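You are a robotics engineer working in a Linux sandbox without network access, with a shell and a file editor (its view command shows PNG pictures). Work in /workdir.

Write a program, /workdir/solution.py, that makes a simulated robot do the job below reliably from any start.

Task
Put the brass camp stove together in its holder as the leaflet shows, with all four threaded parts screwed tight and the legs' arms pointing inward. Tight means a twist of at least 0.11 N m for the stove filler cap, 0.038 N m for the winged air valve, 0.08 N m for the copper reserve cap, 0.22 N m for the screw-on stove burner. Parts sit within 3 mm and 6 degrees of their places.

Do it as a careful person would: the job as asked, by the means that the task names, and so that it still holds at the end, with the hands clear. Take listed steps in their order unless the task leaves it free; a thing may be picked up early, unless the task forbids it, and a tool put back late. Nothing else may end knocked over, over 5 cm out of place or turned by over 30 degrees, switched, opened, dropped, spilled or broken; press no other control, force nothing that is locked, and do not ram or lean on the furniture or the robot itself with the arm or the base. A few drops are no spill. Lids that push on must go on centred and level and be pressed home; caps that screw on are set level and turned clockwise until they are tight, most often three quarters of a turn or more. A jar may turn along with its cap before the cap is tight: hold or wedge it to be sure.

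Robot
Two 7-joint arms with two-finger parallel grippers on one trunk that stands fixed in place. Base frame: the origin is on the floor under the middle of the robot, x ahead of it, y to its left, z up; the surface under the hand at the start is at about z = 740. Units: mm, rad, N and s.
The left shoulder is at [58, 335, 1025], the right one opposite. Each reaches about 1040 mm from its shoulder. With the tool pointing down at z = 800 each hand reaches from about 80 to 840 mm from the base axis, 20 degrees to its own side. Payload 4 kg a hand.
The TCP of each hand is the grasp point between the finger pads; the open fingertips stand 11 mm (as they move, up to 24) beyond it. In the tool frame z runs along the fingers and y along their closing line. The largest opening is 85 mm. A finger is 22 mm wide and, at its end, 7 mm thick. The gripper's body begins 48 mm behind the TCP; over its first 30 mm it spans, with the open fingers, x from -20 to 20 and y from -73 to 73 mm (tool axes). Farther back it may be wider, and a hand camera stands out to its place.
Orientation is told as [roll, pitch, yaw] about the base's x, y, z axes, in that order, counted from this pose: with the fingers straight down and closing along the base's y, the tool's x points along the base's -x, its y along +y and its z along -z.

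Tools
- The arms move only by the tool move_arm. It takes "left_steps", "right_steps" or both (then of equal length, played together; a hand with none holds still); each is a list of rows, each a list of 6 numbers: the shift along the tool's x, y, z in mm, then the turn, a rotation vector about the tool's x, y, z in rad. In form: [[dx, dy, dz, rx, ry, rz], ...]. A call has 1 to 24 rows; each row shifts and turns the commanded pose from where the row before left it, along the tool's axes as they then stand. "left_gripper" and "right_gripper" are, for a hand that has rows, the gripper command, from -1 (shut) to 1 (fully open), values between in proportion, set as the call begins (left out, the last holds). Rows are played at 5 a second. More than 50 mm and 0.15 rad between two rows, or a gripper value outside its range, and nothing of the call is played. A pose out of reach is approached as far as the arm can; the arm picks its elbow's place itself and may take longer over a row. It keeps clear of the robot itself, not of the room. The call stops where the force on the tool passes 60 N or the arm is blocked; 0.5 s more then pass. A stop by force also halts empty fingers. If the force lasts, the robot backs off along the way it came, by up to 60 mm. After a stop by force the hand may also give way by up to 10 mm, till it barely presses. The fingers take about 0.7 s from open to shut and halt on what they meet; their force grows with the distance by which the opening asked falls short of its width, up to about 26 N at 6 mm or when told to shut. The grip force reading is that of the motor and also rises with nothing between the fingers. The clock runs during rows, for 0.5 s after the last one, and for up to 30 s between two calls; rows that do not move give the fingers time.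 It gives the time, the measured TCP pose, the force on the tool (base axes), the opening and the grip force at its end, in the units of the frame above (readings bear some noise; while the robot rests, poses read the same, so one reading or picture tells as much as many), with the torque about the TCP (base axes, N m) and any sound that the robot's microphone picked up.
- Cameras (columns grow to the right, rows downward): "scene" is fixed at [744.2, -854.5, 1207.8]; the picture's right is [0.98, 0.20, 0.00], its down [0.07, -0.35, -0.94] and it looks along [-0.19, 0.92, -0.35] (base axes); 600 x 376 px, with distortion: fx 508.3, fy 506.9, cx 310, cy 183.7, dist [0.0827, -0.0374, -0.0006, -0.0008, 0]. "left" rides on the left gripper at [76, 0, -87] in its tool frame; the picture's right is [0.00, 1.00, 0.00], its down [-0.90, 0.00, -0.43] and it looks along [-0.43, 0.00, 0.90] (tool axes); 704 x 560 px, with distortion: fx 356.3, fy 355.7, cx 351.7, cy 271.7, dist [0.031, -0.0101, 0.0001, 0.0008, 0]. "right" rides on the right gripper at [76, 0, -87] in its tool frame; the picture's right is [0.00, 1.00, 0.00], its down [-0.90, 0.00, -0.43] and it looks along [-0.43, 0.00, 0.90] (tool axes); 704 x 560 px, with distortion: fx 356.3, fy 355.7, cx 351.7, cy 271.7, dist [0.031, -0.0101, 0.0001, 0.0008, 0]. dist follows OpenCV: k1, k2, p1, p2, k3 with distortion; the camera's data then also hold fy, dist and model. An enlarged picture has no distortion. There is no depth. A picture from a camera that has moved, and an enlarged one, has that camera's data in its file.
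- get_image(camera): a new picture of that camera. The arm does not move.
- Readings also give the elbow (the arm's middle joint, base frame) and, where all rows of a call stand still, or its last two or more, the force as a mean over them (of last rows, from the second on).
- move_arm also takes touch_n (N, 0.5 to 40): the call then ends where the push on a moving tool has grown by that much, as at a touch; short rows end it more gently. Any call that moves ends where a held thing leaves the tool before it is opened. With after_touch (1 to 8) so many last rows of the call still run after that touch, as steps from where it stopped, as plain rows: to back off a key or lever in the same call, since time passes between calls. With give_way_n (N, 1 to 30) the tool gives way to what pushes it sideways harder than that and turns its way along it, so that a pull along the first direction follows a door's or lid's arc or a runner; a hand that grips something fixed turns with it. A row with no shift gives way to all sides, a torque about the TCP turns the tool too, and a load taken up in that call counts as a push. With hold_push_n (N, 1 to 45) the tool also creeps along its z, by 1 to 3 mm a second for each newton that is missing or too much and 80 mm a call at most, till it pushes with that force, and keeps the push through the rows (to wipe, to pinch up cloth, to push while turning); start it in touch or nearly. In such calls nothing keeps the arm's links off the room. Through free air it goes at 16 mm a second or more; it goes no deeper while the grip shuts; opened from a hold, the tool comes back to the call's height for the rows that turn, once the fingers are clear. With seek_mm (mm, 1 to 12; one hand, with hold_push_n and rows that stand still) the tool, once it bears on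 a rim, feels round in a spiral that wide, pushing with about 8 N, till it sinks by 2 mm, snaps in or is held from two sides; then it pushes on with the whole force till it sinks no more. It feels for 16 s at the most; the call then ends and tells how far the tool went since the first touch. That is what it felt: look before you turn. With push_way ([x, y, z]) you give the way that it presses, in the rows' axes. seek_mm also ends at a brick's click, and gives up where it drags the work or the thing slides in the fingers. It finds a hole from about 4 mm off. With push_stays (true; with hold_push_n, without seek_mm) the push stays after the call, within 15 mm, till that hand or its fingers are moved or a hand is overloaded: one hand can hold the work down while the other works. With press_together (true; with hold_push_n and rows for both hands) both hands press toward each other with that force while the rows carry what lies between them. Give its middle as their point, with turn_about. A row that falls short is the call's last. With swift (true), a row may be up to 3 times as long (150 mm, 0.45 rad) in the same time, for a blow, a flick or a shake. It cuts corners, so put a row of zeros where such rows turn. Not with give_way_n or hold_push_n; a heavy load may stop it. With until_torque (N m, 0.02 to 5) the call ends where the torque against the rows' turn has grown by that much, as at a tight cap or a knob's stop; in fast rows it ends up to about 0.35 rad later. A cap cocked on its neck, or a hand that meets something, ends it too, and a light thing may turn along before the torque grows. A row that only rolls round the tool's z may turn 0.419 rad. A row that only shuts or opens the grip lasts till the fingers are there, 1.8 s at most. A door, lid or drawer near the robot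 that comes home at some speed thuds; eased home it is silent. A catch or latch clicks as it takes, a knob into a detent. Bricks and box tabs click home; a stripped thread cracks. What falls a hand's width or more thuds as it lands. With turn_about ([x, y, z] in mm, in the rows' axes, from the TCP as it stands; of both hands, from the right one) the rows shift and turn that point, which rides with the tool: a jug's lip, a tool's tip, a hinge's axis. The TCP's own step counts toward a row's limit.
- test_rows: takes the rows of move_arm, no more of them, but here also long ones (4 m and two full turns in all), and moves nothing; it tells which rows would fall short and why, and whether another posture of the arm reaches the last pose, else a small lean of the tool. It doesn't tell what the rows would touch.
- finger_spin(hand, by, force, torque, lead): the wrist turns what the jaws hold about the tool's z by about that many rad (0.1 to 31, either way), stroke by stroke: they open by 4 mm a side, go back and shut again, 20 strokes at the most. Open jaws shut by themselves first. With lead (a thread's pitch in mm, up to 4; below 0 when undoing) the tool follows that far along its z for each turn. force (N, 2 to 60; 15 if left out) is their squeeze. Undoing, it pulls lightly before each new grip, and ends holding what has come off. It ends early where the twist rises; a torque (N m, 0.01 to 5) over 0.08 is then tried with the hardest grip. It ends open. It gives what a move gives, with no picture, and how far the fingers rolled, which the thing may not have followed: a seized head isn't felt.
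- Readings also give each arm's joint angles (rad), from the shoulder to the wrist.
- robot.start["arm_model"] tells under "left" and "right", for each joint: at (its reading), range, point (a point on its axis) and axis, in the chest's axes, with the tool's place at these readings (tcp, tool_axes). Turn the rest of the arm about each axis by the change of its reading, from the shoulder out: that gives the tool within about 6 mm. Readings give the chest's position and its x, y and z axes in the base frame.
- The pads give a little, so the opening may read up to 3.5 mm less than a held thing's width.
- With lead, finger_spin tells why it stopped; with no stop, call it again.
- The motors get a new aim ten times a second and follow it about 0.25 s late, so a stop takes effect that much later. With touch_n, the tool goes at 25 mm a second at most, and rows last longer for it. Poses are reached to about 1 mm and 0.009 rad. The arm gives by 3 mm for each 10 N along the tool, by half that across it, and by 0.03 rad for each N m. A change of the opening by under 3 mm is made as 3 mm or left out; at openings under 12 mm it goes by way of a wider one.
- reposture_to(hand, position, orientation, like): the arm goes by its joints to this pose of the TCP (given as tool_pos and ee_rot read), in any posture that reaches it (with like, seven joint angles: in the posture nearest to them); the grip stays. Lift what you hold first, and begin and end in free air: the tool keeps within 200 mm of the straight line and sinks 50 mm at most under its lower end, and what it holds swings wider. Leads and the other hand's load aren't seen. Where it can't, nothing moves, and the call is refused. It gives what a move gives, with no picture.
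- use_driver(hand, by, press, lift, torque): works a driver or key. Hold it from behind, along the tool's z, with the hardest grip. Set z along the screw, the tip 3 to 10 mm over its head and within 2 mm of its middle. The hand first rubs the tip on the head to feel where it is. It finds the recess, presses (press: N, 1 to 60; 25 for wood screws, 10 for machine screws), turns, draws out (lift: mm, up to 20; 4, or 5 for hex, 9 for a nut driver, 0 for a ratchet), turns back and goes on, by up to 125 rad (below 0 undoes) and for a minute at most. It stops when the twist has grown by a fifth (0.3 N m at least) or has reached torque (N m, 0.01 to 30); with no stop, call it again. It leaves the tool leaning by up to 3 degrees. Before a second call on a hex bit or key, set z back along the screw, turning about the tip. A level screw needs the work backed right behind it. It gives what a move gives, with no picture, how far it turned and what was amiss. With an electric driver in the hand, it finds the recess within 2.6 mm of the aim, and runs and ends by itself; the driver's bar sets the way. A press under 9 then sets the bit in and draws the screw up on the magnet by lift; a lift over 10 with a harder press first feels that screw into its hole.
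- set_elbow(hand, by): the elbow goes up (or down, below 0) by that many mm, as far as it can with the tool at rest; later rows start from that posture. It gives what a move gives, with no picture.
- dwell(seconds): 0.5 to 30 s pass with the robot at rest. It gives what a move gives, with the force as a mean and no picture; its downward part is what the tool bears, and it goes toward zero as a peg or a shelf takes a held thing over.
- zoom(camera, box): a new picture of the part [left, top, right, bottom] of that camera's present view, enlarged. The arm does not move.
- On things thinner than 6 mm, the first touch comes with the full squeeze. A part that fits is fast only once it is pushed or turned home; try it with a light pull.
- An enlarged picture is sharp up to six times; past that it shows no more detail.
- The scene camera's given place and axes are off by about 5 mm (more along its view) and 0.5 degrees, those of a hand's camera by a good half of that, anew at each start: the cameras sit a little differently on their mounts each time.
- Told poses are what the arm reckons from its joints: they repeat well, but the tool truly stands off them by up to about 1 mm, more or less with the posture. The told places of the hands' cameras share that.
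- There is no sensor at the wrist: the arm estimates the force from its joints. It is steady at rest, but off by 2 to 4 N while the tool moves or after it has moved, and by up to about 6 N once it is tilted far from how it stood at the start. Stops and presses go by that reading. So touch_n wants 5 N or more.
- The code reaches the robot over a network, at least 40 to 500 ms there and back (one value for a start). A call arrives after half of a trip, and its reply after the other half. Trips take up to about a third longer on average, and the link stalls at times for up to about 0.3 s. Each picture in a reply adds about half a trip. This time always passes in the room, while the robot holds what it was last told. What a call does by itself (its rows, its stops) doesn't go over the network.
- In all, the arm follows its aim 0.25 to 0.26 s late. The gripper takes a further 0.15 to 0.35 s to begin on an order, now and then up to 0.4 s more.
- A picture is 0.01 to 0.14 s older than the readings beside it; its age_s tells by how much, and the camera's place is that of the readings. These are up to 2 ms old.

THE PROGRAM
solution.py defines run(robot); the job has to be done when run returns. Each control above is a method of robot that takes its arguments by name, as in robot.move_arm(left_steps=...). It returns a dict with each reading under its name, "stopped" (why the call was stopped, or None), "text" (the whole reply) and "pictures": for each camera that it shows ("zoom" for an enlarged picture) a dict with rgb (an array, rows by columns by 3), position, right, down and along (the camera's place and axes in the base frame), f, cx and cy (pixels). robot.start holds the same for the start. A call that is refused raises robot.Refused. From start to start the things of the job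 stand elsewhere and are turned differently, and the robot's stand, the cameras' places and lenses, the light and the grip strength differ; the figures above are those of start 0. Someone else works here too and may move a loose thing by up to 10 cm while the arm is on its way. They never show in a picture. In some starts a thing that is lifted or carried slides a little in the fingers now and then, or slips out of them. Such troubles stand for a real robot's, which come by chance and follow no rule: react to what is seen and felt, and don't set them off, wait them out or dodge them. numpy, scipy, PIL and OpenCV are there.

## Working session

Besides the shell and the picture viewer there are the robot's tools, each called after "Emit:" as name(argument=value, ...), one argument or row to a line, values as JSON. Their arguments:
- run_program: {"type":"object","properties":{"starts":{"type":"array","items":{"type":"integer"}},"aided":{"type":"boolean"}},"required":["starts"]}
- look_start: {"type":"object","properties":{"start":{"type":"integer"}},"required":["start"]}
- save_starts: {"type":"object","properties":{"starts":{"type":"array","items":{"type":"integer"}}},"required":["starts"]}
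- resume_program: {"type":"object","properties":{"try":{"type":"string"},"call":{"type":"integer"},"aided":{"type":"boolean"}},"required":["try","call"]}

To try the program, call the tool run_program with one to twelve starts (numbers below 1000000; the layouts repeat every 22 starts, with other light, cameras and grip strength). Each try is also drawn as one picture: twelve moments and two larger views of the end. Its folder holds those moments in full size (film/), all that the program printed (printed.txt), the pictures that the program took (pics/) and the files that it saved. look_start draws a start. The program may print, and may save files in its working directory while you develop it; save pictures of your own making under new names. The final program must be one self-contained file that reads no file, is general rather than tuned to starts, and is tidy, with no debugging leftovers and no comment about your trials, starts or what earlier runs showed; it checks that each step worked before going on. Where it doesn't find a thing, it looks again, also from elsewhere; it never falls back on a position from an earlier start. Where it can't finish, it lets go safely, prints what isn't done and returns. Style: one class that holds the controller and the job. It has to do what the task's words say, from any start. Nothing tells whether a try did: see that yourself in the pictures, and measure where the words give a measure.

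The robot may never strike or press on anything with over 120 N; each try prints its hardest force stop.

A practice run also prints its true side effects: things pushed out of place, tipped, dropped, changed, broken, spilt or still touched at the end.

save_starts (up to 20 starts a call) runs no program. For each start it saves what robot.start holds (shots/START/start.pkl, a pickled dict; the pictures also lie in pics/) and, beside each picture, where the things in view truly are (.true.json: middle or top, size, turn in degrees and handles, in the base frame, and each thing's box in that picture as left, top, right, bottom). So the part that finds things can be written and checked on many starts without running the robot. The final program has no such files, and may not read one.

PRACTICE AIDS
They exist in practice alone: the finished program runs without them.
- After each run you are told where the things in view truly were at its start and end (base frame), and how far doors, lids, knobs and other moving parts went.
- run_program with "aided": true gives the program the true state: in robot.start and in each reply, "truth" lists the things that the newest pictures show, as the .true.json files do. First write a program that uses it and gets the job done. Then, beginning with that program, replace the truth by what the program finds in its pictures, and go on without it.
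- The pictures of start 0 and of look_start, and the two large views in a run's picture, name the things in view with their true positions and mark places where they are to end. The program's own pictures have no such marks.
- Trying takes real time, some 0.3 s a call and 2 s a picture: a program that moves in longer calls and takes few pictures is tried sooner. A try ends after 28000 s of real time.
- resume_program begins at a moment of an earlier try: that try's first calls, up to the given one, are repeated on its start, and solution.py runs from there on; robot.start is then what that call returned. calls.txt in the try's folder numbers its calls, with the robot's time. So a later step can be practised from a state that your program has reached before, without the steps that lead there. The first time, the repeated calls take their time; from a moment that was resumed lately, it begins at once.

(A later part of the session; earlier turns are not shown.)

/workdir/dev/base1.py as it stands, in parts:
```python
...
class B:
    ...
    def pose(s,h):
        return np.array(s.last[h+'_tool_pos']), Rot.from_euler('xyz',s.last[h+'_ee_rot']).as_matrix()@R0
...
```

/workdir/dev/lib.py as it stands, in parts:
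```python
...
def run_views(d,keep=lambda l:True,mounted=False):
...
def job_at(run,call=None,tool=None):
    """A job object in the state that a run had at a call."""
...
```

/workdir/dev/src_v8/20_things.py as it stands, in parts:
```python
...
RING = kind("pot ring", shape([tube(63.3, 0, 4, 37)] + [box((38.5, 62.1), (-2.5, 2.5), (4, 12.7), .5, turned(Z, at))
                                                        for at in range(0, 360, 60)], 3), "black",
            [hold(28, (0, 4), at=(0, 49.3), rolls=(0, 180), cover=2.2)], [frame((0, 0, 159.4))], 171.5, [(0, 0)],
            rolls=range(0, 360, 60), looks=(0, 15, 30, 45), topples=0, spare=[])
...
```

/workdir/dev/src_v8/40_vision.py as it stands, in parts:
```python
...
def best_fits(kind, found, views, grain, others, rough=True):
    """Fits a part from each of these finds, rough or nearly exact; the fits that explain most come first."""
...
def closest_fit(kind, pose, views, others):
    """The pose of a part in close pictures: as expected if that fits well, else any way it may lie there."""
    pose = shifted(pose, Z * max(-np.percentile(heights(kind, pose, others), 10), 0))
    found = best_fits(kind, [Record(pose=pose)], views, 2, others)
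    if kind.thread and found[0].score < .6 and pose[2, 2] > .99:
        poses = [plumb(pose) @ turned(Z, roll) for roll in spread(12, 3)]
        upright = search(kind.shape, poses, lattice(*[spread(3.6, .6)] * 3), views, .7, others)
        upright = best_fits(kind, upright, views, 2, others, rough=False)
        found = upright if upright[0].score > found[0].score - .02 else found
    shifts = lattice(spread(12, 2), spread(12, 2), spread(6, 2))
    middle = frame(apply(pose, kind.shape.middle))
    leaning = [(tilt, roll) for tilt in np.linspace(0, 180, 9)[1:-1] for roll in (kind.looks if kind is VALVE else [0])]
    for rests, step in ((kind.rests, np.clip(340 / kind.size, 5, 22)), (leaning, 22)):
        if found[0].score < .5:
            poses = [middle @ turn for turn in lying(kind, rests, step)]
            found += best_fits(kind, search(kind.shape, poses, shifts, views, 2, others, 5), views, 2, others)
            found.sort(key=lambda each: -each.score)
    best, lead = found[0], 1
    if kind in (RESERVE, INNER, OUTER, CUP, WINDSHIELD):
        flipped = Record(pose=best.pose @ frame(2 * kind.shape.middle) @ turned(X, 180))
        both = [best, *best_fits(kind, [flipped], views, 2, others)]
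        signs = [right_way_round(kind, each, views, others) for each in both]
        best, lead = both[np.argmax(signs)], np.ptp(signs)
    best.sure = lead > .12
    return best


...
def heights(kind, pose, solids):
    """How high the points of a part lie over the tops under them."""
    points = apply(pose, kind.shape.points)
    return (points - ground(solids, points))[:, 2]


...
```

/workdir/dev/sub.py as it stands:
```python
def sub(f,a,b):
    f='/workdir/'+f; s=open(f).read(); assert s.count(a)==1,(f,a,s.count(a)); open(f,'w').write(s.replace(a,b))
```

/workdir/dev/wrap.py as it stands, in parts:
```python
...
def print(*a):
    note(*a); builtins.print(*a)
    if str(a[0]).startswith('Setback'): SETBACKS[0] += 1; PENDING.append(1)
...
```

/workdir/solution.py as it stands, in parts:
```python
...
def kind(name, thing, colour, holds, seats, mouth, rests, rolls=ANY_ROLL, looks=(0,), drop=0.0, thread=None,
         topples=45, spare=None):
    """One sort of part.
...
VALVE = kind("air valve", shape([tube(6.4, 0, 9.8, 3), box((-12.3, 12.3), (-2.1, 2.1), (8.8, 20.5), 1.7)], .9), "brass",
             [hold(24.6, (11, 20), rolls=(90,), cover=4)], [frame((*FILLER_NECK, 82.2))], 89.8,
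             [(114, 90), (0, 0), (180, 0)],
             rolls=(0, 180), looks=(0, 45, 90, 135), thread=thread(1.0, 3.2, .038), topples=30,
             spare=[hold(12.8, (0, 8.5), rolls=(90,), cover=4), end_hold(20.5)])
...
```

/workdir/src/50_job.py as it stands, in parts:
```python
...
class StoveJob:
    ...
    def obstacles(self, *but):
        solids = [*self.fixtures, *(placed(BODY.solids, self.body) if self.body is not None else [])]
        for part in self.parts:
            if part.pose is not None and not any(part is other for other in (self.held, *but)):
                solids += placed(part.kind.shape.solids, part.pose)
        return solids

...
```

```bash
cd /workdir; cat src/35_grasp.py
```

```text
# ---------------------------------------------------------------- choosing grasps

BACK = frame((0, 0, -45))


def grips(kind, hold):
    """Tool poses in a part's frame that put the pads on this hold, with their tilts and how poorly they hold.

    Those that point the same way form a family, for which the best of them stands as leader.
    """
    tip, tools, rows, leaders = fingertip(hold.width), [], [], []
    offsets = lattice(spread(12, 1.5 if hold.cover < 5 else 3), [0], np.arange(-8.0, 32) - tip)
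    line = np.outer(np.arange(*hold.band, .5) + .25 - np.mean(hold.band), Z)
    fingers = lattice(spread(11, 2.2), np.array([-1, 1]) * (hold.width / 2 + 1.5), np.arange(tip, -44, -2.5))
    room = np.vstack([fingers, lattice(spread(18, 3), spread(30, 5), [-44])])
    for tilt in hold.tilts:
        lean = turned(Y, tilt) @ POINTING_DOWN
        x, _, z = (line @ lean[:3, :3] - offsets[:, None]).T
        inside = np.min([11 - abs(x), tip - z, z - tip + PAD_LENGTH], axis=0)
        cover, firm = (np.clip(inside / margin, 0, 1).sum(0) / 2 for margin in (1.5, 4))
        good = np.flatnonzero(cover >= hold.cover)
        good = good[distance(kind.shape.solids, apply(hold.frames[0] @ lean, room + offsets[good, None])).min(1) > .9]
        poor = 6 * hold.cover / firm[good] + abs(offsets[good, 0]) / 5 + (offsets[good, 2] + tip + 8) / 12
        for at in hold.frames if len(good) else []:
            tools += [at @ lean @ frame(offset) for offset in offsets[good]]
            rows += [(abs(tilt), hold.cost + cost, len(leaders)) for cost in poor]
            leaders.append(tools[poor.argmin() - len(good)])
    tilts, costs, family = np.transpose(rows)
    return Record(tools=np.array(tools), tilts=tilts, costs=costs, family=family.astype(int), leaders=np.array(leaders))


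def open_balls(width, gap):
    """The room that the fingers need to close on this width, from a gap at each side."""
    balls = hand_balls(width + 2 * gap)
    balls[:, 2] += fingertip(width) - fingertip(width + 2 * gap)
    balls[balls[:, 3] >= 10, 3] += 3
    return balls


def approach_slack(hand, tools, rise):
    """How well the arm reaches each tool pose, from behind and from above."""
    return np.min([posture(hand, poses).slack for poses in (tools, tools @ BACK, shifted(tools, Z * rise))], axis=0)


def arm_costs(arm, site, tools, solids):
    """For each grip on each pose of a site: the cost of the hand's lean and of the arm's reach and room."""
    up = site.poses[:, 2] @ tools
    lean = np.degrees(np.arccos(np.clip(-up[..., 2], -1, 1)))
    table = np.where((lean < site.lean) & (abs(up[..., 1]) < .6), (lean / 28) ** 3 + 30 * abs(up[..., 1]), np.inf)
    row, column = np.nonzero(np.isfinite(table))
    poses, balls = site.poses[column] @ tools[row], hand_balls(30)
    slack = approach_slack(arm.hand, poses, site.rise)
    room = clearance(arm.hand, poses, balls[balls[:, 3] > 20], solids, 20)
    costs = .4 / (np.maximum(slack, 0) + .05) + (20 - room) / 4 + effort(arm.hand, poses, arm.start) / 3
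    for failed in arm.failures:
        costs += 30 * np.exp(-(stride(poses, failed) / 60) ** 2)
    table[row, column] += np.where((slack > -.08) & (room > -8), costs, np.inf)
    return table + site.costs


def best_poses(hand, site, tools, table, budget, width, gap, solids):
    """For each grip: the cost and index of the site's best pose within the budget at which the fingers have room."""
    up = site.poses[:, 2] @ tools
    lowest = up[..., 3] + up[..., 2] * fingertip(width) - 11 * abs(up[..., 0]) - width / 2 * abs(up[..., 1])
    table = np.where(lowest > ground(solids, site.poses[:, :3, 3])[:, 2] + .7, table, np.inf)
    row, column = np.nonzero(table < np.minimum(budget - 2.8, np.sort(table)[:, :96][:, -1] + .01)[:, None])
    poses = site.poses[column] @ tools[row]
    index, balls = np.flatnonzero(approach_slack(hand, poses, site.rise) > .02), open_balls(width, gap)
    stages = (poses, .7), (poses @ BACK, 5), (shifted(poses, Z * site.rise), 2), (shifted(poses, Z * 4), 1.2)
    for moved, least in stages:
        room = clearance(hand, moved[index], balls, solids, 5)
        index, room = index[room >= least], room[room >= least]
    exact = np.full(table.shape, np.inf)
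    exact[row[index], column[index]] = table[row[index], column[index]] + 14 / room
    return exact.min(1), exact.argmin(1)


def choose_grasp(arm, kind, pose, goal, solids, limit):
    """The best way for an arm to take a part to one of the goal's poses, if one costs less than the limit."""
    best = None
    if len(kind.rolls) > 6:
        pose = pose @ turned(Z, heading(-pose[2]))
    pick = Record(poses=np.array([pose @ turned(Z, roll) for roll in kind.rolls]), costs=arm.extra, rise=30, lean=65)
    for hold in goal.holds:
        each = hold.grips = hold.grips or grips(kind, hold)
        take, leave = (arm_costs(arm, site, each.leaders, solids) for site in (pick, goal))
        for gap, penalty in ((6, 0), (3, 4)):
            costs = each.costs + penalty + goal.per_tilt * each.tilts
            least = leave.min(1)[each.family] + 2.8
            bound = costs + take.min(1)[each.family] + 2.8 + least
            order = np.argsort(bound)
            for rows in np.split(order, np.cumsum(np.minimum(2 * np.arange(1, len(order)), 64))):
                if not len(rows) or bound[rows[0]] >= limit:
                    break
                tools, family = each.tools[rows], each.family[rows]
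                first, picks = best_poses(arm.hand, pick, tools, take[family], limit - costs[rows] - least[rows],
                                          hold.width, gap, solids)
                if first.min() == np.inf:
                    continue
                second, places = best_poses(arm.hand, goal, tools, leave[family], limit - costs[rows] - first,
                                            hold.width, gap, solids)
                total = costs[rows] + first + second
                if total.min() < limit:
                    limit, at = total.min(), total.argmin()
                    best = Record(cost=limit, hand=arm.hand, width=hold.width, gap=gap, goal=goal,
                                  tool=pick.poses[picks[at]] @ tools[at], place=goal.poses[places[at]],
                                  end=goal.poses[places[at]] @ tools[at])
    return best


def plan_move(arms, kind, pose, goals, solids):
    """The best move of a part to one of the goals, each of which is listed with the most that it may cost."""
    best = None
    for (goal, most), arm in itertools.product(goals, arms):
        best = choose_grasp(arm, kind, pose, goal, solids, min(most, best.cost) if best else most) or best
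    return best


def seat_goal(kind, seat):
    """The poses in which a part may be let go on its seat."""
    lifts = [kind.thread.run] if kind.thread else np.unique(np.linspace(0, kind.drop, 4))
    rolls = ANY_ROLL if kind.thread else kind.rolls
    return Record(poses=np.array([seat @ frame((0, 0, lift)) @ turned(Z, roll) for lift in lifts for roll in rolls]),
                  costs=np.repeat(lifts, len(rolls)) / 2, rise=kind.mouth - kind.seats[0][2, 3] + 22 - lifts[0],
                  holds=kind.holds, lean=35 if kind.topples else 95, per_tilt=1.5, final=True)


def rack_goal(hole):
    """The poses in which a leg may be stood back in its hole in the rack, to be taken from above."""
    return Record(poses=np.array([hole @ turned(Z, roll) for roll in ANY_ROLL]), costs=0, rise=30,
                  holds=LEG.holds + LEG.spare, lean=95, per_tilt=0.0, final=False)


def resting(kind, tilt, roll):
    """The pose of a part that is so tilted toward x and rolled, with its lowest point on the plane z = 0."""
    turn = turned(Y, tilt) @ turned(Z, roll) @ frame(-kind.shape.middle)
    return shifted(turn, -Z * apply(turn, kind.shape.points)[:, 2].min())


def onward_costs(arms, kind, bases, lean, solids):
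    """How hard it is to come at each base again, with the hand leaning so far toward the base's x."""
    tools = np.array([frame(Z * 20) @ turned(Y, lean) @ attitude(yaw) for yaw in (0, 180)])
    site = Record(poses=bases, costs=-(lean / 28) ** 3, rise=30, lean=90)
    balls, costs = hand_balls(kind.holds[0].width + 12), np.full(len(bases), 50.0)
    links = np.vstack([balls[balls[:, 3] == 10] - (0, 0, back, 0) for back in (0, 25, 50)])
    for arm in arms:
        room = clearance(arm.hand, bases @ tools[0], links, solids, 18)
        costs = np.minimum(costs, arm_costs(arm, site, tools, solids).min(0) + (18 - room) ** 2 / 8)
    return costs


def has_footing(kind, poses, solids):
    """Tells for each pose whether all of the part lies over one flat top, with nothing in its way."""
    points = kind.shape.points[::len(kind.shape.points) // 40]
    points = points @ poses[:, :3, :3].transpose(0, 2, 1) + poses[:, None, :3, 3]
    under = ground(solids, points.reshape(-1, 3)).reshape(points.shape)
    return (np.ptp(under[..., 2], axis=1) == 0) & (distance(solids, under + Z * 10).min(1) > 7)


def aside_goal(arms, kind, spots, solids, earlier):
    """The poses in which a part may be let go on the way; each costs what is then left to do.

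    That is upright, or so little tilted and lifted that it still ends upright, or else as it can lie.
    Poses like the earlier ones of the part lead nowhere, and each detour costs more than the last.
    """
    detour = 12 + 6 * len(earlier)
    ways = [(kind.topples * share, drop, 0, detour * (1 + 2.5 * share ** 2 + drop / 12))
            for share in (0, .25, .5, .75) for drop in (0, 4) if kind.topples]
    ways += [(tilt, 0, min(tilt, 180 - tilt / 2) / 2, 3 * detour + (34 if tilt < 120 else 94))
             for tilt in {tilt for tilt, _ in kind.rests if tilt > 45 or kind is RING}]
    bases = np.array([frame(spot) @ turned(Z, way) for spot in spots for way in range(0, 360, 20)])
    onward = {lean: onward_costs(arms, kind, bases, lean, solids) for lean in {way[2] for way in ways}}
    roll, poses, costs = max(roll for _, roll in kind.rests), [], []
    for tilt, drop, lean, cost in ways:
        for side in (roll, roll + 180) if tilt else [roll]:
            poses += list(bases @ frame(Z * drop) @ resting(kind, tilt, side))
            costs += list(cost + onward[lean] + np.arange(len(bases)) // 18 / 2)
    poses = np.array(poses)
    costs = np.where(has_footing(kind, poses, solids), costs, np.inf)
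    for pose in earlier:
        costs += 80 * np.exp(-(gap_between(poses, pose) / 60) ** 2 - 2 * ((poses - pose)[:, :3, 2] ** 2).sum(1))
    return Record(poses=poses, costs=costs, rise=25, holds=kind.holds + kind.spare, lean=75, per_tilt=0.0, final=False)


def free_spots(kind, body, marks, solids, count=6):
    """Flat places among the marks on the table that have room round them and are well in reach."""
    spots = ground(solids, body[:3, 3] + lattice(spread(360, 12), spread(360, 12)))
    spots = spots[(beyond(marks, spots) < -12) & (distance(solids, spots + Z * 10) > 8)]
    rim, size = circle(15), min(kind.size, 46)
    edge = ground(solids, (spots[:, None] + (size + 3) * rim).reshape(-1, 3))[:, 2].reshape(len(spots), -1)
    spots = spots[(edge == spots[:, 2:]).all(1)]
    room = np.array([(distance(solids, spots[:, None] + (size + out) * rim + Z * (10 + out / 3)) > 7).mean(1)
                     for out in (-size / 2, 4, 16, 30, 50, 80, 120)])
    above = np.array([frame(spot + Z * 70) for spot in spots]).reshape(-1, 4, 4) @ attitude(180)
    reach = np.max([np.minimum(posture(hand, above).slack, .6) for hand in SIDES], axis=0)
    scores = 2 * room.sum(0) + 6 * reach - np.linalg.norm(spots - body[:3, 3], axis=1) / 200
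    return spots[peaks(scores * (room[:2].min(0) == 1) * (reach > .1), spots, 55, count)]


def choose_shove(hand, kind, pose, marks, solids):
    """The two tool poses between which the shut fingers push a part farthest into the open, or None."""
    points, own, shoves = apply(pose, kind.shape.points), placed(kind.shape.solids, pose), []
    foot = np.r_[points.mean(0)[:2], points[:, 2].min()]
    around = np.vstack([circle(15) * (kind.size + out) + Z * (10 + out / 3) for out in (4, 16, 30)])
    stances = np.array([frame(Z * (2.5 + lean / 5)) @ turned(Z, side) @ attitude(0, lean) @ turned(Z, roll)
                        for lean in (0, 25) for side in range(0, 360, 90) for roll in range(0, 360, 90)])
    for way in circle(24):
        steps = np.outer(np.arange(0, 37, 9), way)
        if distance(solids, points[::8] + Z * 3 + steps[:, None]).min() < 0 or beyond(marks, foot + steps[-1]) > 30:
            continue
        behind = frame(foot + way * (((points - foot) @ way).min() - 17)) @ turned(Z, heading(way))
        tools = np.array([shifted(behind, step) @ stances @ frame(-Z * fingertip(0)) for step in steps])
        stages = [(each, solids) for each in (*tools, *(tools @ BACK))] + [(tools[0], own), (tools[0] @ BACK, own)]
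        room = np.min([clearance(hand, each, hand_balls(0), others, 2) for each, others in stages], axis=0)
        good = (room > 1.5) & (np.minimum(*(approach_slack(hand, each, 0) for each in tools[[0, -1]])) > .05)
        if good.any():
            shoves.append(((distance(solids, foot + steps[-1] + around) > 7).mean(), tools[[0, -1], good.argmax()]))
    return max(shoves, key=lambda each: each[0])[1] if shoves else None


def twisting_centre(hand, kind, pose, run, solids):
    """The lowest place of the upright tool on a screwed part at which it can turn all round down the run."""
    hold = kind.holds[0]
    for depth in np.arange(hold.band[0], hold.band[1] - hold.cover):
        centre = pose[:3, 3] + Z * (depth + fingertip(hold.width))
        tools = np.array([attitude(yaw, 0, centre - Z * run) for yaw in ANY_ROLL])
        if clearance(hand, tools, open_balls(hold.width, 5), solids).min() > 2:
            return centre
    raise RuntimeError(f"no room to turn the {kind.name}")


def grounded(kind, pose, solids):
    """The pose of a part, set exactly on the top that it seems to rest on."""
    above = heights(kind, pose, solids)
    above = above[above > -4].min(initial=9)
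    return shifted(pose, -Z * above * (abs(above) < 2.5))
```

```bash
cd /workdir; export OMP_NUM_THREADS=1 OPENBLAS_NUM_THREADS=1; grep -n -i "ring" runs/049_start11/log.txt | tail -40; cat dev/wrap.py
```

```text
8:hunt pot ring [([589, 138, 768], 0.42), ([552, 339, 751], 0.03)]
9:  59   115 == pot ring real 559
276:1038  2016 == pot ring real 2937
285:1067  2075 == pot ring real 3004
295:1100  2130 == pot ring real 3062
302:1112  2152 == pot ring real 3086
309:1125  2176 == pot ring real 3113
316:1138  2201 == pot ring real 3142
326:1167  2242 == pot ring real 3192


# ================= development only
import re, pickle, time, traceback, base64, zlib
np.set_printoptions(precision=1, suppress=True, linewidth=200)
LOG = []; STATES = {}; RESUME = None; VERBOSE = False
NAMES = {'stove filler cap': FILLER, 'copper reserve cap': RESERVE, 'winged air valve': VALVE, 'spirit cup': CUP,
         'screw-on stove burner': BURNER, 'inner flame cap': INNER, 'black outer flame cap': OUTER,
         'stove windshield': WINDSHIELD, 'stove leg': LEG, 'iron pot ring': RING}
CALLS = [0]; TAG = ['']; T0 = time.time()
def wrap(name, before=None, after=None):
    old = getattr(StoveJob, name)
    def new(self, *a, **k):
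        s = before(self, *a, **k) if before else None
        out = old(self, *a, **k)
        if after: after(self, out, s, *a, **k)
        return out
    setattr(StoveJob, name, new)
def rv(a, b): return np.degrees(turn_between(a, b))
import builtins
def note(*a):
    with open('log.txt', 'a') as f: builtins.print(*a, file=f)
def print(*a):
    note(*a); builtins.print(*a)
    if str(a[0]).startswith('Setback'): SETBACKS[0] += 1; PENDING.append(1)
PENDING = []
def say(self, *a): note(f"{CALLS[0]:4d} {self.reply['t']:5.0f}", *a)
def _count(self, *a, **k): CALLS[0] += 1
def _called(self, out, s, control, **a):
    h = self.hand; opts = {k: v for k, v in a.items() if not k.endswith('steps') and k not in ('box', 'camera', 'push_way')}
    extra = [l for l in self.reply['text'].split('\n') if any(w in l for w in ('sound', 'felt', 'rolled', 'went', 'crack', 'thud', 'heard'))]
    if out or extra or VERBOSE or 'hold_push_n' in a or 'until_torque' in a or a.get('touch_n') == 5:
        say(self, '  ', *[f'{k[:5]}={v}' for k, v in opts.items()], self.tool()[:3, 3], 'F', np.array(self.reply[h + '_wrist_force']), 'Mz', self.reply[h + '_moment'][2], 'gap', self.opening(), re.sub(r'stopped in row (\d+) \(\w+ hand\): (.{0,24}).*', r'r\1 \2', out or ''), *[x[-40:] for x in extra])
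wrap('call', _count, _called)
def _snapped(self, v, s, cam, box):
    LOG.append(dict(tag=TAG[0], call=CALLS[0], camera=cam, hand=self.hand, tool=self.tool(), opening=self.opening(), mount=self.mounts[cam], offset=self.offsets[cam], white=self.whites[cam], body=self.body,
                    held=self.held and (self.held.kind.name, self.held.in_hand), parts=[p.pose for p in self.parts], joints=self.reply[self.hand + '_joint angles']))
wrap('snap', None, _snapped)
def state(self):
    return dict(hand=self.hand, aim=self.aim, mounts=dict(self.mounts), offsets=dict(self.offsets), whites=dict(self.whites), body=self.body, fixtures=[vars(s) for s in self.fixtures], marks=self.marks, taken_at=self.taken_at,
                lenses={h: dict(f=l.f, centre=l.centre, size=l.size) for h, l in self.lenses.items()},
                held=[i for i, p in enumerate(self.parts) if p is self.held], parts=[{k: v for k, v in vars(p).items() if k != 'kind'} for p in self.parts])
def _locate(self, part):
    STATES[CALLS[0]] = state(self); TAG[0] = part.kind.name; flush()
    say(self, '==', part.kind.name, f'real {time.time() - T0:.0f}')
    if self.reply['t'] > TIME_LIMIT: raise LookupError('TIME')
wrap('locate', _locate)
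def _inspected(self, f, s, part, pose):
    old = part.pose; part.pose = f.pose; m = np.array(self.misfit(part)); part.pose = old
    say(self, ' found' if f.score > .4 else ' WEAK', self.hand[0], f.pose[:3, 3], f'tilt {angle(f.pose[:3, 2], Z):.1f}', *(['misfit', m] if m[0] < 15 else [f'moved {gap_between(pose, f.pose):.0f}']), LASTFIT)
wrap('inspect', None, _inspected)
LASTFIT = []
_closest = closest_fit
def closest_fit(kind, pose, views, others):
    f = _closest(kind, pose, views, others); LASTFIT[:] = [len(views), *(round(float(x), 2) for x in (f.score, f.share, f.tint)), *([] if f.sure else ['unsure'])]; return f
_hunt = hunt
def hunt(kind, *a):
    F = _hunt(kind, *a); note('hunt', kind.name, [(apply(f.pose, kind.shape.middle).round().astype(int).tolist(), round(float(f.promise), 2)) for f in F[:2]]); return F
_large = find_large
def find_large(thing, colour, *a):
    F = _large(thing, colour, *a); note('large', colour, F[0].pose[:2, 3], f'{heading(F[0].pose[:3, 0]):.0f} {F[0].score:.2f}'); return F
wrap('calibrate', lambda self, h, e: TAG.__setitem__(0, 'cal'), lambda self, b, s, h, e: say(self, 'cal', h, b[:3, 3], (np.linalg.inv(CAMERA) @ self.mounts[h])[:3, 3], rv(CAMERA, self.mounts[h]), LASTSHARE))
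LASTSHARE = []
_cal = calibrate
def calibrate(views, body, m):
    out = _cal(views, body, m); LASTSHARE[:] = [round(fit(BODY, out[0], [v], (.01,) * 6, (.4,)).share, 2) for v in views]; return out
wrap('straighten', lambda self, p: say(self, ' STRAIGHTEN'))
SETBACKS = [0]
def _recovered(self, o, s):
    if PENDING and SETBACKS[0] == STOP_AT_SETBACK: PENDING.clear(); raise LookupError('SETBACKS')
    PENDING.clear()
wrap('recover', lambda self: (PENDING or self.opening() < 2 or self.reply[self.hand + '_grasp_force'] > 8) and say(self, ' RECOVER', self.opening(), self.reply[self.hand + '_grasp_force']), _recovered)
wrap('review', lambda self: TAG.__setitem__(0, 'review'), lambda self, o, s: say(self, 'review', [np.array(self.misfit(p)) for p in self.parts[7:]]))
def _planned(self, p, s, *a):
    if p is None: return say(self, ' no plan')
    G = np.linalg.inv(p.place) @ p.end
    say(self, f" plan {p.hand[0]} {'seat' if p.goal.final else p.place[:3, 3]} {angle(p.place[:3, 2], Z):.0f} cost {p.cost:.0f} w {p.width:.0f} gap {p.gap} lean {angle(-p.tool[:3, 2], Z):.0f}/{angle(-p.end[:3, 2], Z):.0f} tip {apply(G, [0, 0, fingertip(p.width)])} {time.time() - s:.0f}s")
wrap('plan', lambda *a: time.time(), _planned)
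wrap('reach_for', lambda self, part, *a: part.pose, lambda self, t, s, part, *a: say(self, ' reach: part moved', (part.pose - s)[:3, 3], 'err', (self.tool() - t)[:3, 3]))
wrap('pick', None, lambda self, o, s, part, m: say(self, ' picked', self.opening()))
wrap('refit_held', lambda self, v: self.held.in_hand, lambda self, f, s, v: say(self, ' held', (self.held.in_hand - s)[:3, 3], np.degrees(Rotation.from_matrix(self.held.in_hand[:3, :3] @ s[:3, :3].T).as_rotvec()), f'{f.share:.2f} {f.count}'))
wrap('refit_body', lambda self, v: self.body, lambda self, f, s, v: say(self, ' body', (self.body - s)[:3, 3], f'{rv(s, self.body)[2]:.1f} {f.share:.2f} {f.count}'))
wrap('let_go', lambda self, o: self.held and say(self, ' let go at', (np.linalg.inv(self.body) @ self.tool() @ self.held.in_hand)[:3, 3]))
MZ = []
wrap('twist', None, lambda self, o, s, *a, **k: MZ.append(self.reply[self.hand + '_moment'][2]))
wrap('twist_borne', lambda *a: MZ.clear(), lambda self, o, s, k, n, idle: say(self, f' borne {o:.2f} idle {idle} open {self.wrist_moment()}', MZ[-6:], len(MZ)))
wrap('screw', None, lambda self, o, s, p: say(self, ' tight?', o))
wrap('unwind', lambda self: say(self, 'UNWIND', self.reply['stopped'], self.reply[self.hand + '_joint angles']))
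_route = route
def route(*a):
    w = _route(*a)
    if w is None: note('NO ROUTE', a[0], a[1][:3, 3], a[2][:3, 3], clearance(a[0], np.array(a[1:3]), a[3], a[4]), a[5])
    return w
def flush():
    pickle.dump(LOG, open('log.pkl', 'wb')); pickle.dump(STATES, open('states.pkl', 'wb'))
def restore(robot):
    call, S = pickle.loads(zlib.decompress(base64.b64decode(RESUME))); CALLS[0] = call
    job = StoveJob.__new__(StoveJob); job.robot, job.reply, job.still, job.held = robot, dict(robot.start), False, None
    job.parts = [Record(kind=kind, tight=True, lain=[], seat=kind.seats[ORDER[:i].count(kind)]) for i, kind in enumerate(ORDER)]
    for k, v in S.items():
        if k not in ('parts', 'held', 'fixtures'): setattr(job, k, v)
    job.fixtures = [Record(**s) for s in S['fixtures']]; job.lenses = {h: Record(**l) for h, l in S['lenses'].items()}
    for p, d in zip(job.parts, S['parts']): vars(p).update(d)
    if 'FIX' in globals(): FIX(job)
    return job
TAG[0] = 'over'; UNTIL = 12; STOP_AT_SETBACK = 14; TIME_LIMIT = 3200
_mount = StoveJob.mount
def mount(self, part):
    if not part.done:
        if [p is part for p in self.parts].index(True) >= UNTIL: raise LookupError('UNTIL')
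        _mount(self, part)
StoveJob.mount = mount
def run(robot):
    try:
        if RESUME and robot.start['t'] > 1: job = restore(robot); job.survey = lambda: None
        else: job = StoveJob(robot)
        job.run()
    except Exception:
        print(traceback.format_exc())
    flush(); print('calls', CALLS[0], 'real', round(time.time() - T0), 'sim', job.reply['t'])
```

```bash
cd /workdir; export OMP_NUM_THREADS=1 OPENBLAS_NUM_THREADS=1; sed -n 276,340p runs/049_start11/log.txt | cut -c1-190
cat > /tmp/r.py <<'E'
exec(open('/workdir/dev/lib.py').read())
for call,nxt in ((1067,1100),(1100,1112),(1112,1125),(1125,1138),(1138,1167)):
    job=job_at('049_start11',call); part=job.parts[-1]
    V=run_views('/workdir/runs/049_start11',lambda l:call<l['call']<=nxt and l['camera']!='scene',True)[:3]
    print(call,[v.log['call'] for v in V],part.pose[:3,3],part.pose[2,2])
    others=job.obstacles(part)
    for n in (2,3):
        f=best_fits(RING,[Record(pose=part.pose)],V[:n],2,others)[0]; print('  first',n,round(f.score,2),round(f.share,2),f.count,round(f.tint,2),f.pose[:3,3],round(f.pose[2,2],3))
        f=closest_fit(RING,part.pose,V[:n],others); print('  closest',round(f.score,2),round(f.share,2),f.count,f.pose[:3,3],round(f.pose[2,2],3))
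E
python3 /tmp/r.py
```

```text
1038  2016 == pot ring real 2937
1045  2028  found l [588.7 137.8 762.8] tilt 0.2 moved 0 [2, 0.67, 0.73, 0.89]
1045  2028  plan l seat 0 cost 18 w 28 gap 6 lean 0/0 tip [ 0.  49.3 -4. ] 11s
1054  2051  reach: part moved [-0.1  0.3 -0.7] err [-0.1 -0.4  0.3]
1056  2054  picked 27.8
1060  2060  held [-0.2 -0.4 -0.3] [-0.5 -0.4 -0.1] 0.73 641
1060  2060  body [ 0.4 -0.7 -0. ] -0.0 0.61 493
1065  2072    touch=5 [656.3  -0.1 926.9] F [-1.4 -0.1 -2.2] Mz 0.15 gap 27.8 r10 the force on the tool ch
1065  2072  let go at [ -0.2   0.  159.7]
1067  2075 == pot ring real 3004
1078  2094  body [-0.5  0.4 -0. ] 0.8 0.40 1067
1078  2094  found r [667.9 -46.6 907.4] tilt 0.4 misfit [ 1.8 -1.   0.4  1. ] [3, 0.45, 0.47, 0.88]
1078  2094  plan r seat 0 cost 13 w 28 gap 6 lean 0/0 tip [ 0.  49.3 -4. ] 0s
1087  2110  reach: part moved [ 0.7 -0.1 -1.5] err [ 0.7  0.6 -0.5]
1089  2113  picked 27.4
1093  2115  held [-0.1 -0.1 -1.1] [ 0.8 -0.1 -0.1] 0.64 550
1093  2115  body [ 1.2 -1.5 -0. ] -1.0 0.58 451
1098  2126    touch=5 [635.  -84.3 926.4] F [-1.9  0.9  0.4] Mz 0.19 gap 27.4 
1098  2126  let go at [ -0.2   0.2 158.6]
1100  2130 == pot ring real 3062
1107  2137  body [ 0.   0.3 -0. ] 0.1 0.52 513
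1107  2137  found r [668.6 -50.7 911.6] tilt 179.0 misfit [  1.7   3.2 179.   17.1] [2, 0.49, 0.55, 0.83]
1107  2137  no plan
1107  2137  SHOVE from [668.6 -50.7 911.6] tilt 179
1110  2148    touch=7 [684.7  11.4 944.4] F [-0.9 -1.7  5. ] Mz 0.06 gap 0.0 r10 the force on the tool ch
1112  2152  SHOVED to [668.6 -50.7 911.6] 13s
1112  2152 == pot ring real 3086
1119  2159  body [-0.  0. -0.] 0.0 0.52 523
1119  2159  found r [668.6 -49.5 911. ] tilt 179.3 misfit [  1.2   2.6 179.3  13.2] [2, 0.55, 0.62, 0.91]
1119  2159  no plan
1119  2159  SHOVE from [668.6 -49.5 911. ] tilt 179
1123  2173    touch=7 [625.9 -93.5 923.6] F [-3.8 -2.4  2. ] Mz 0.11 gap 0.0 r14 the force on the tool ch
1125  2176  SHOVED to [679.9 -39.3 910.3] 19s
1125  2176 == pot ring real 3113
1132  2184  body [ 0.1 -0.1 -0. ] 0.3 0.43 782
1132  2184  found r [674.8 -44.3 911.2] tilt 179.1 misfit [  7.2   2.8 179.1  14.5] [2, 0.57, 0.64, 0.89]
1132  2184  no plan
1132  2184  SHOVE from [674.8 -44.3 911.2] tilt 179
1136  2198    touch=7 [ 657.9 -109.3  925. ] F [-2.1 -3.2  2.4] Mz 0.07 gap 0.0 r12 the force on the tool ch
1138  2201  SHOVED to [677.9 -34.2 911.6] 20s
1138  2201 == pot ring real 3142
1145  2210  body [-0.2  0.2 -0. ] 0.2 0.45 784
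1145  2210  found r [672.2 -43.3 906.7] tilt 0.8 misfit [ 6.6 -1.7  0.8  1.7] [2, 0.7, 0.76, 0.91]
1145  2210  plan r seat 0 cost 14 w 28 gap 6 lean 1/0 tip [ 0.  49.3 -4. ] 0s
1154  2224  reach: part moved [ 0.6  1.  -0.1] err [-0.9  0.6  0.5]
1156  2226  picked 27.4
1160  2229  held [1.5 0.  0.1] [0.4 0.3 1. ] 0.65 558
1160  2229  body [ 0.3  0.6 -0. ] -0.1 0.65 475
1165  2240    touch=5 [636.7 -84.4 927.1] F [-0.6  0.   2.5] Mz 0.0 gap 27.4 
1165  2240  let go at [ -0.1   0.9 158.4]
1167  2242 == pot ring real 3192
1174  2250  body [ 0.1 -0.6 -0. ] -0.2 0.43 617
1174  2250  found r [669.3 -49.  907.4] tilt 0.6 misfit [ 0.8 -1.   0.6  0.6] [2, 0.57, 0.61, 0.92]
1181  2257  body [-0.1  0.2 -0. ] -0.1 0.42 782
1181  2257 review [array([ 0.9, -1.5,  2.6,  0. ]), array([ 0.8, -0.2,  1.2,  0.3]), array([0.8, 0.1, 0.7, 0.7]), array([ 1.3, -1. ,  2.1,  1.2]), array([ 0.7, -1.3,  0.6,  0.7])]
The stove is put together.
calls 1182 real 3210 sim 2261.5
1067 [1071, 1074, 1077] [668.93 -48.49 908.65] 0.9999892322460116
  first 2 0.41 0.45 814 0.85 [667.47 -45.61 908.15] 1.0
  closest 0.41 0.45 815 [667.44 -45.56 908.12] 1.0
  first 3 0.45 0.47 1229 0.88 [667.72 -46.57 907.32] 1.0
  closest 0.45 0.47 1229 [667.72 -46.57 907.32] 1.0
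1100 [1103, 1106] [669.72 -49.45 907.58] 0.9999894098466591
  first 2 0.49 0.53 776 0.86 [668.15 -50.19 907.83] 1.0
  closest 0.49 0.55 591 [668.8  -50.72 911.17] -0.999
  first 3 0.49 0.53 776 0.86 [668.15 -50.19 907.83] 1.0
  closest 0.49 0.55 591 [668.8  -50.72 911.17] -0.999
1112 [1115, 1118] [668.55 -50.67 911.58] -0.9998441538185254
  first 2 0.55 0.62 590 0.91 [668.57 -49.36 910.93] -1.0
  closest 0.55 0.62 590 [668.57 -49.36 910.93] -1.0
  first 3 0.55 0.62 590 0.91 [668.57 -49.36 910.93] -1.0
  closest 0.55 0.62 590 [668.57 -49.36 910.93] -1.0
1125 [1128, 1131] [679.87 -39.26 910.33] -0.9999291826927174
  first 2 0.57 0.64 600 0.89 [674.8  -44.18 911.21] -1.0
  closest 0.57 0.64 600 [674.8  -44.18 911.21] -1.0
  first 3 0.57 0.64 600 0.89 [674.8  -44.18 911.21] -1.0
  closest 0.57 0.64 600 [674.8  -44.18 911.21] -1.0
1138 [1141, 1144, 1149] [677.93 -34.24 911.65] -0.9998894664825455
  first 2 0.27 0.3 589 0.8 [671.97 -39.02 914.48] -0.999
  closest 0.7 0.76 774 [672.21 -43.38 906.48] 1.0
  first 3 0.48 0.52 836 0.89 [672.29 -42.97 910.9 ] -1.0
  closest 0.55 0.58 1121 [672.22 -43.18 906.66] 1.0
```

```bash
cd /workdir; export OMP_NUM_THREADS=1 OPENBLAS_NUM_THREADS=1; cat > /tmp/s.py <<'E'
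exec(open('/workdir/dev/sub.py').read())
sub('src/40_vision.py','''    leaning = [(tilt, roll) for tilt in np.linspace(0, 180, 9)[1:-1] for roll in (kind.looks if kind is VALVE else [0])]
''','''    tilts = np.arange(22.5, 60 if kind is RING else 180, 22.5)
    leaning = list(itertools.product(tilts, kind.looks if kind is VALVE else [0]))
''')
sub('src/35_grasp.py','''    """The two tool poses between which the shut fingers push a part farthest into the open, or None."""
''','''    """The two tool poses between which the shut fingers push a part that lies low farthest into the open, or None."""
    if heights(kind, pose, solids).min() > 15:
        return None
''')
E
python3 /tmp/s.py; sed -i 's/for call,nxt in .*/for call,nxt in ((1067,1100),(1100,1112)):/' /tmp/r.py; python3 /tmp/r.py; ./build.sh; awk 'length>120' solution.py; wc -l solution.py; grep -n -i "development\|pickle\|open(" solution.py; python3 -m pyflakes solution.py 2>&1 | head
```

```text
1067 [1071, 1074, 1077] [668.93 -48.49 908.65] 0.9999892322460116
  first 2 0.41 0.45 814 0.85 [667.47 -45.61 908.15] 1.0
  closest 0.41 0.45 815 [667.44 -45.56 908.12] 1.0
  first 3 0.45 0.47 1229 0.88 [667.72 -46.57 907.32] 1.0
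  closest 0.45 0.47 1229 [667.72 -46.57 907.32] 1.0
1100 [1103, 1106] [669.72 -49.45 907.58] 0.9999894098466591
  first 2 0.49 0.53 776 0.86 [668.15 -50.19 907.83] 1.0
  closest 0.49 0.53 776 [668.15 -50.19 907.83] 1.0
  first 3 0.49 0.53 776 0.86 [668.15 -50.19 907.83] 1.0
  closest 0.49 0.53 776 [668.15 -50.19 907.83] 1.0
2060 solution.py
1135:def in_the_open(kind, pose, solids):
1149:        each.score *= np.interp(in_the_open(kind, each.pose, others), (.6, .78), (.5, 1))
1341:            best.promise = best.score * lure ** .5 * in_the_open(kind, best.pose, plugged(others))
python3.13: No module named pyflakes
```

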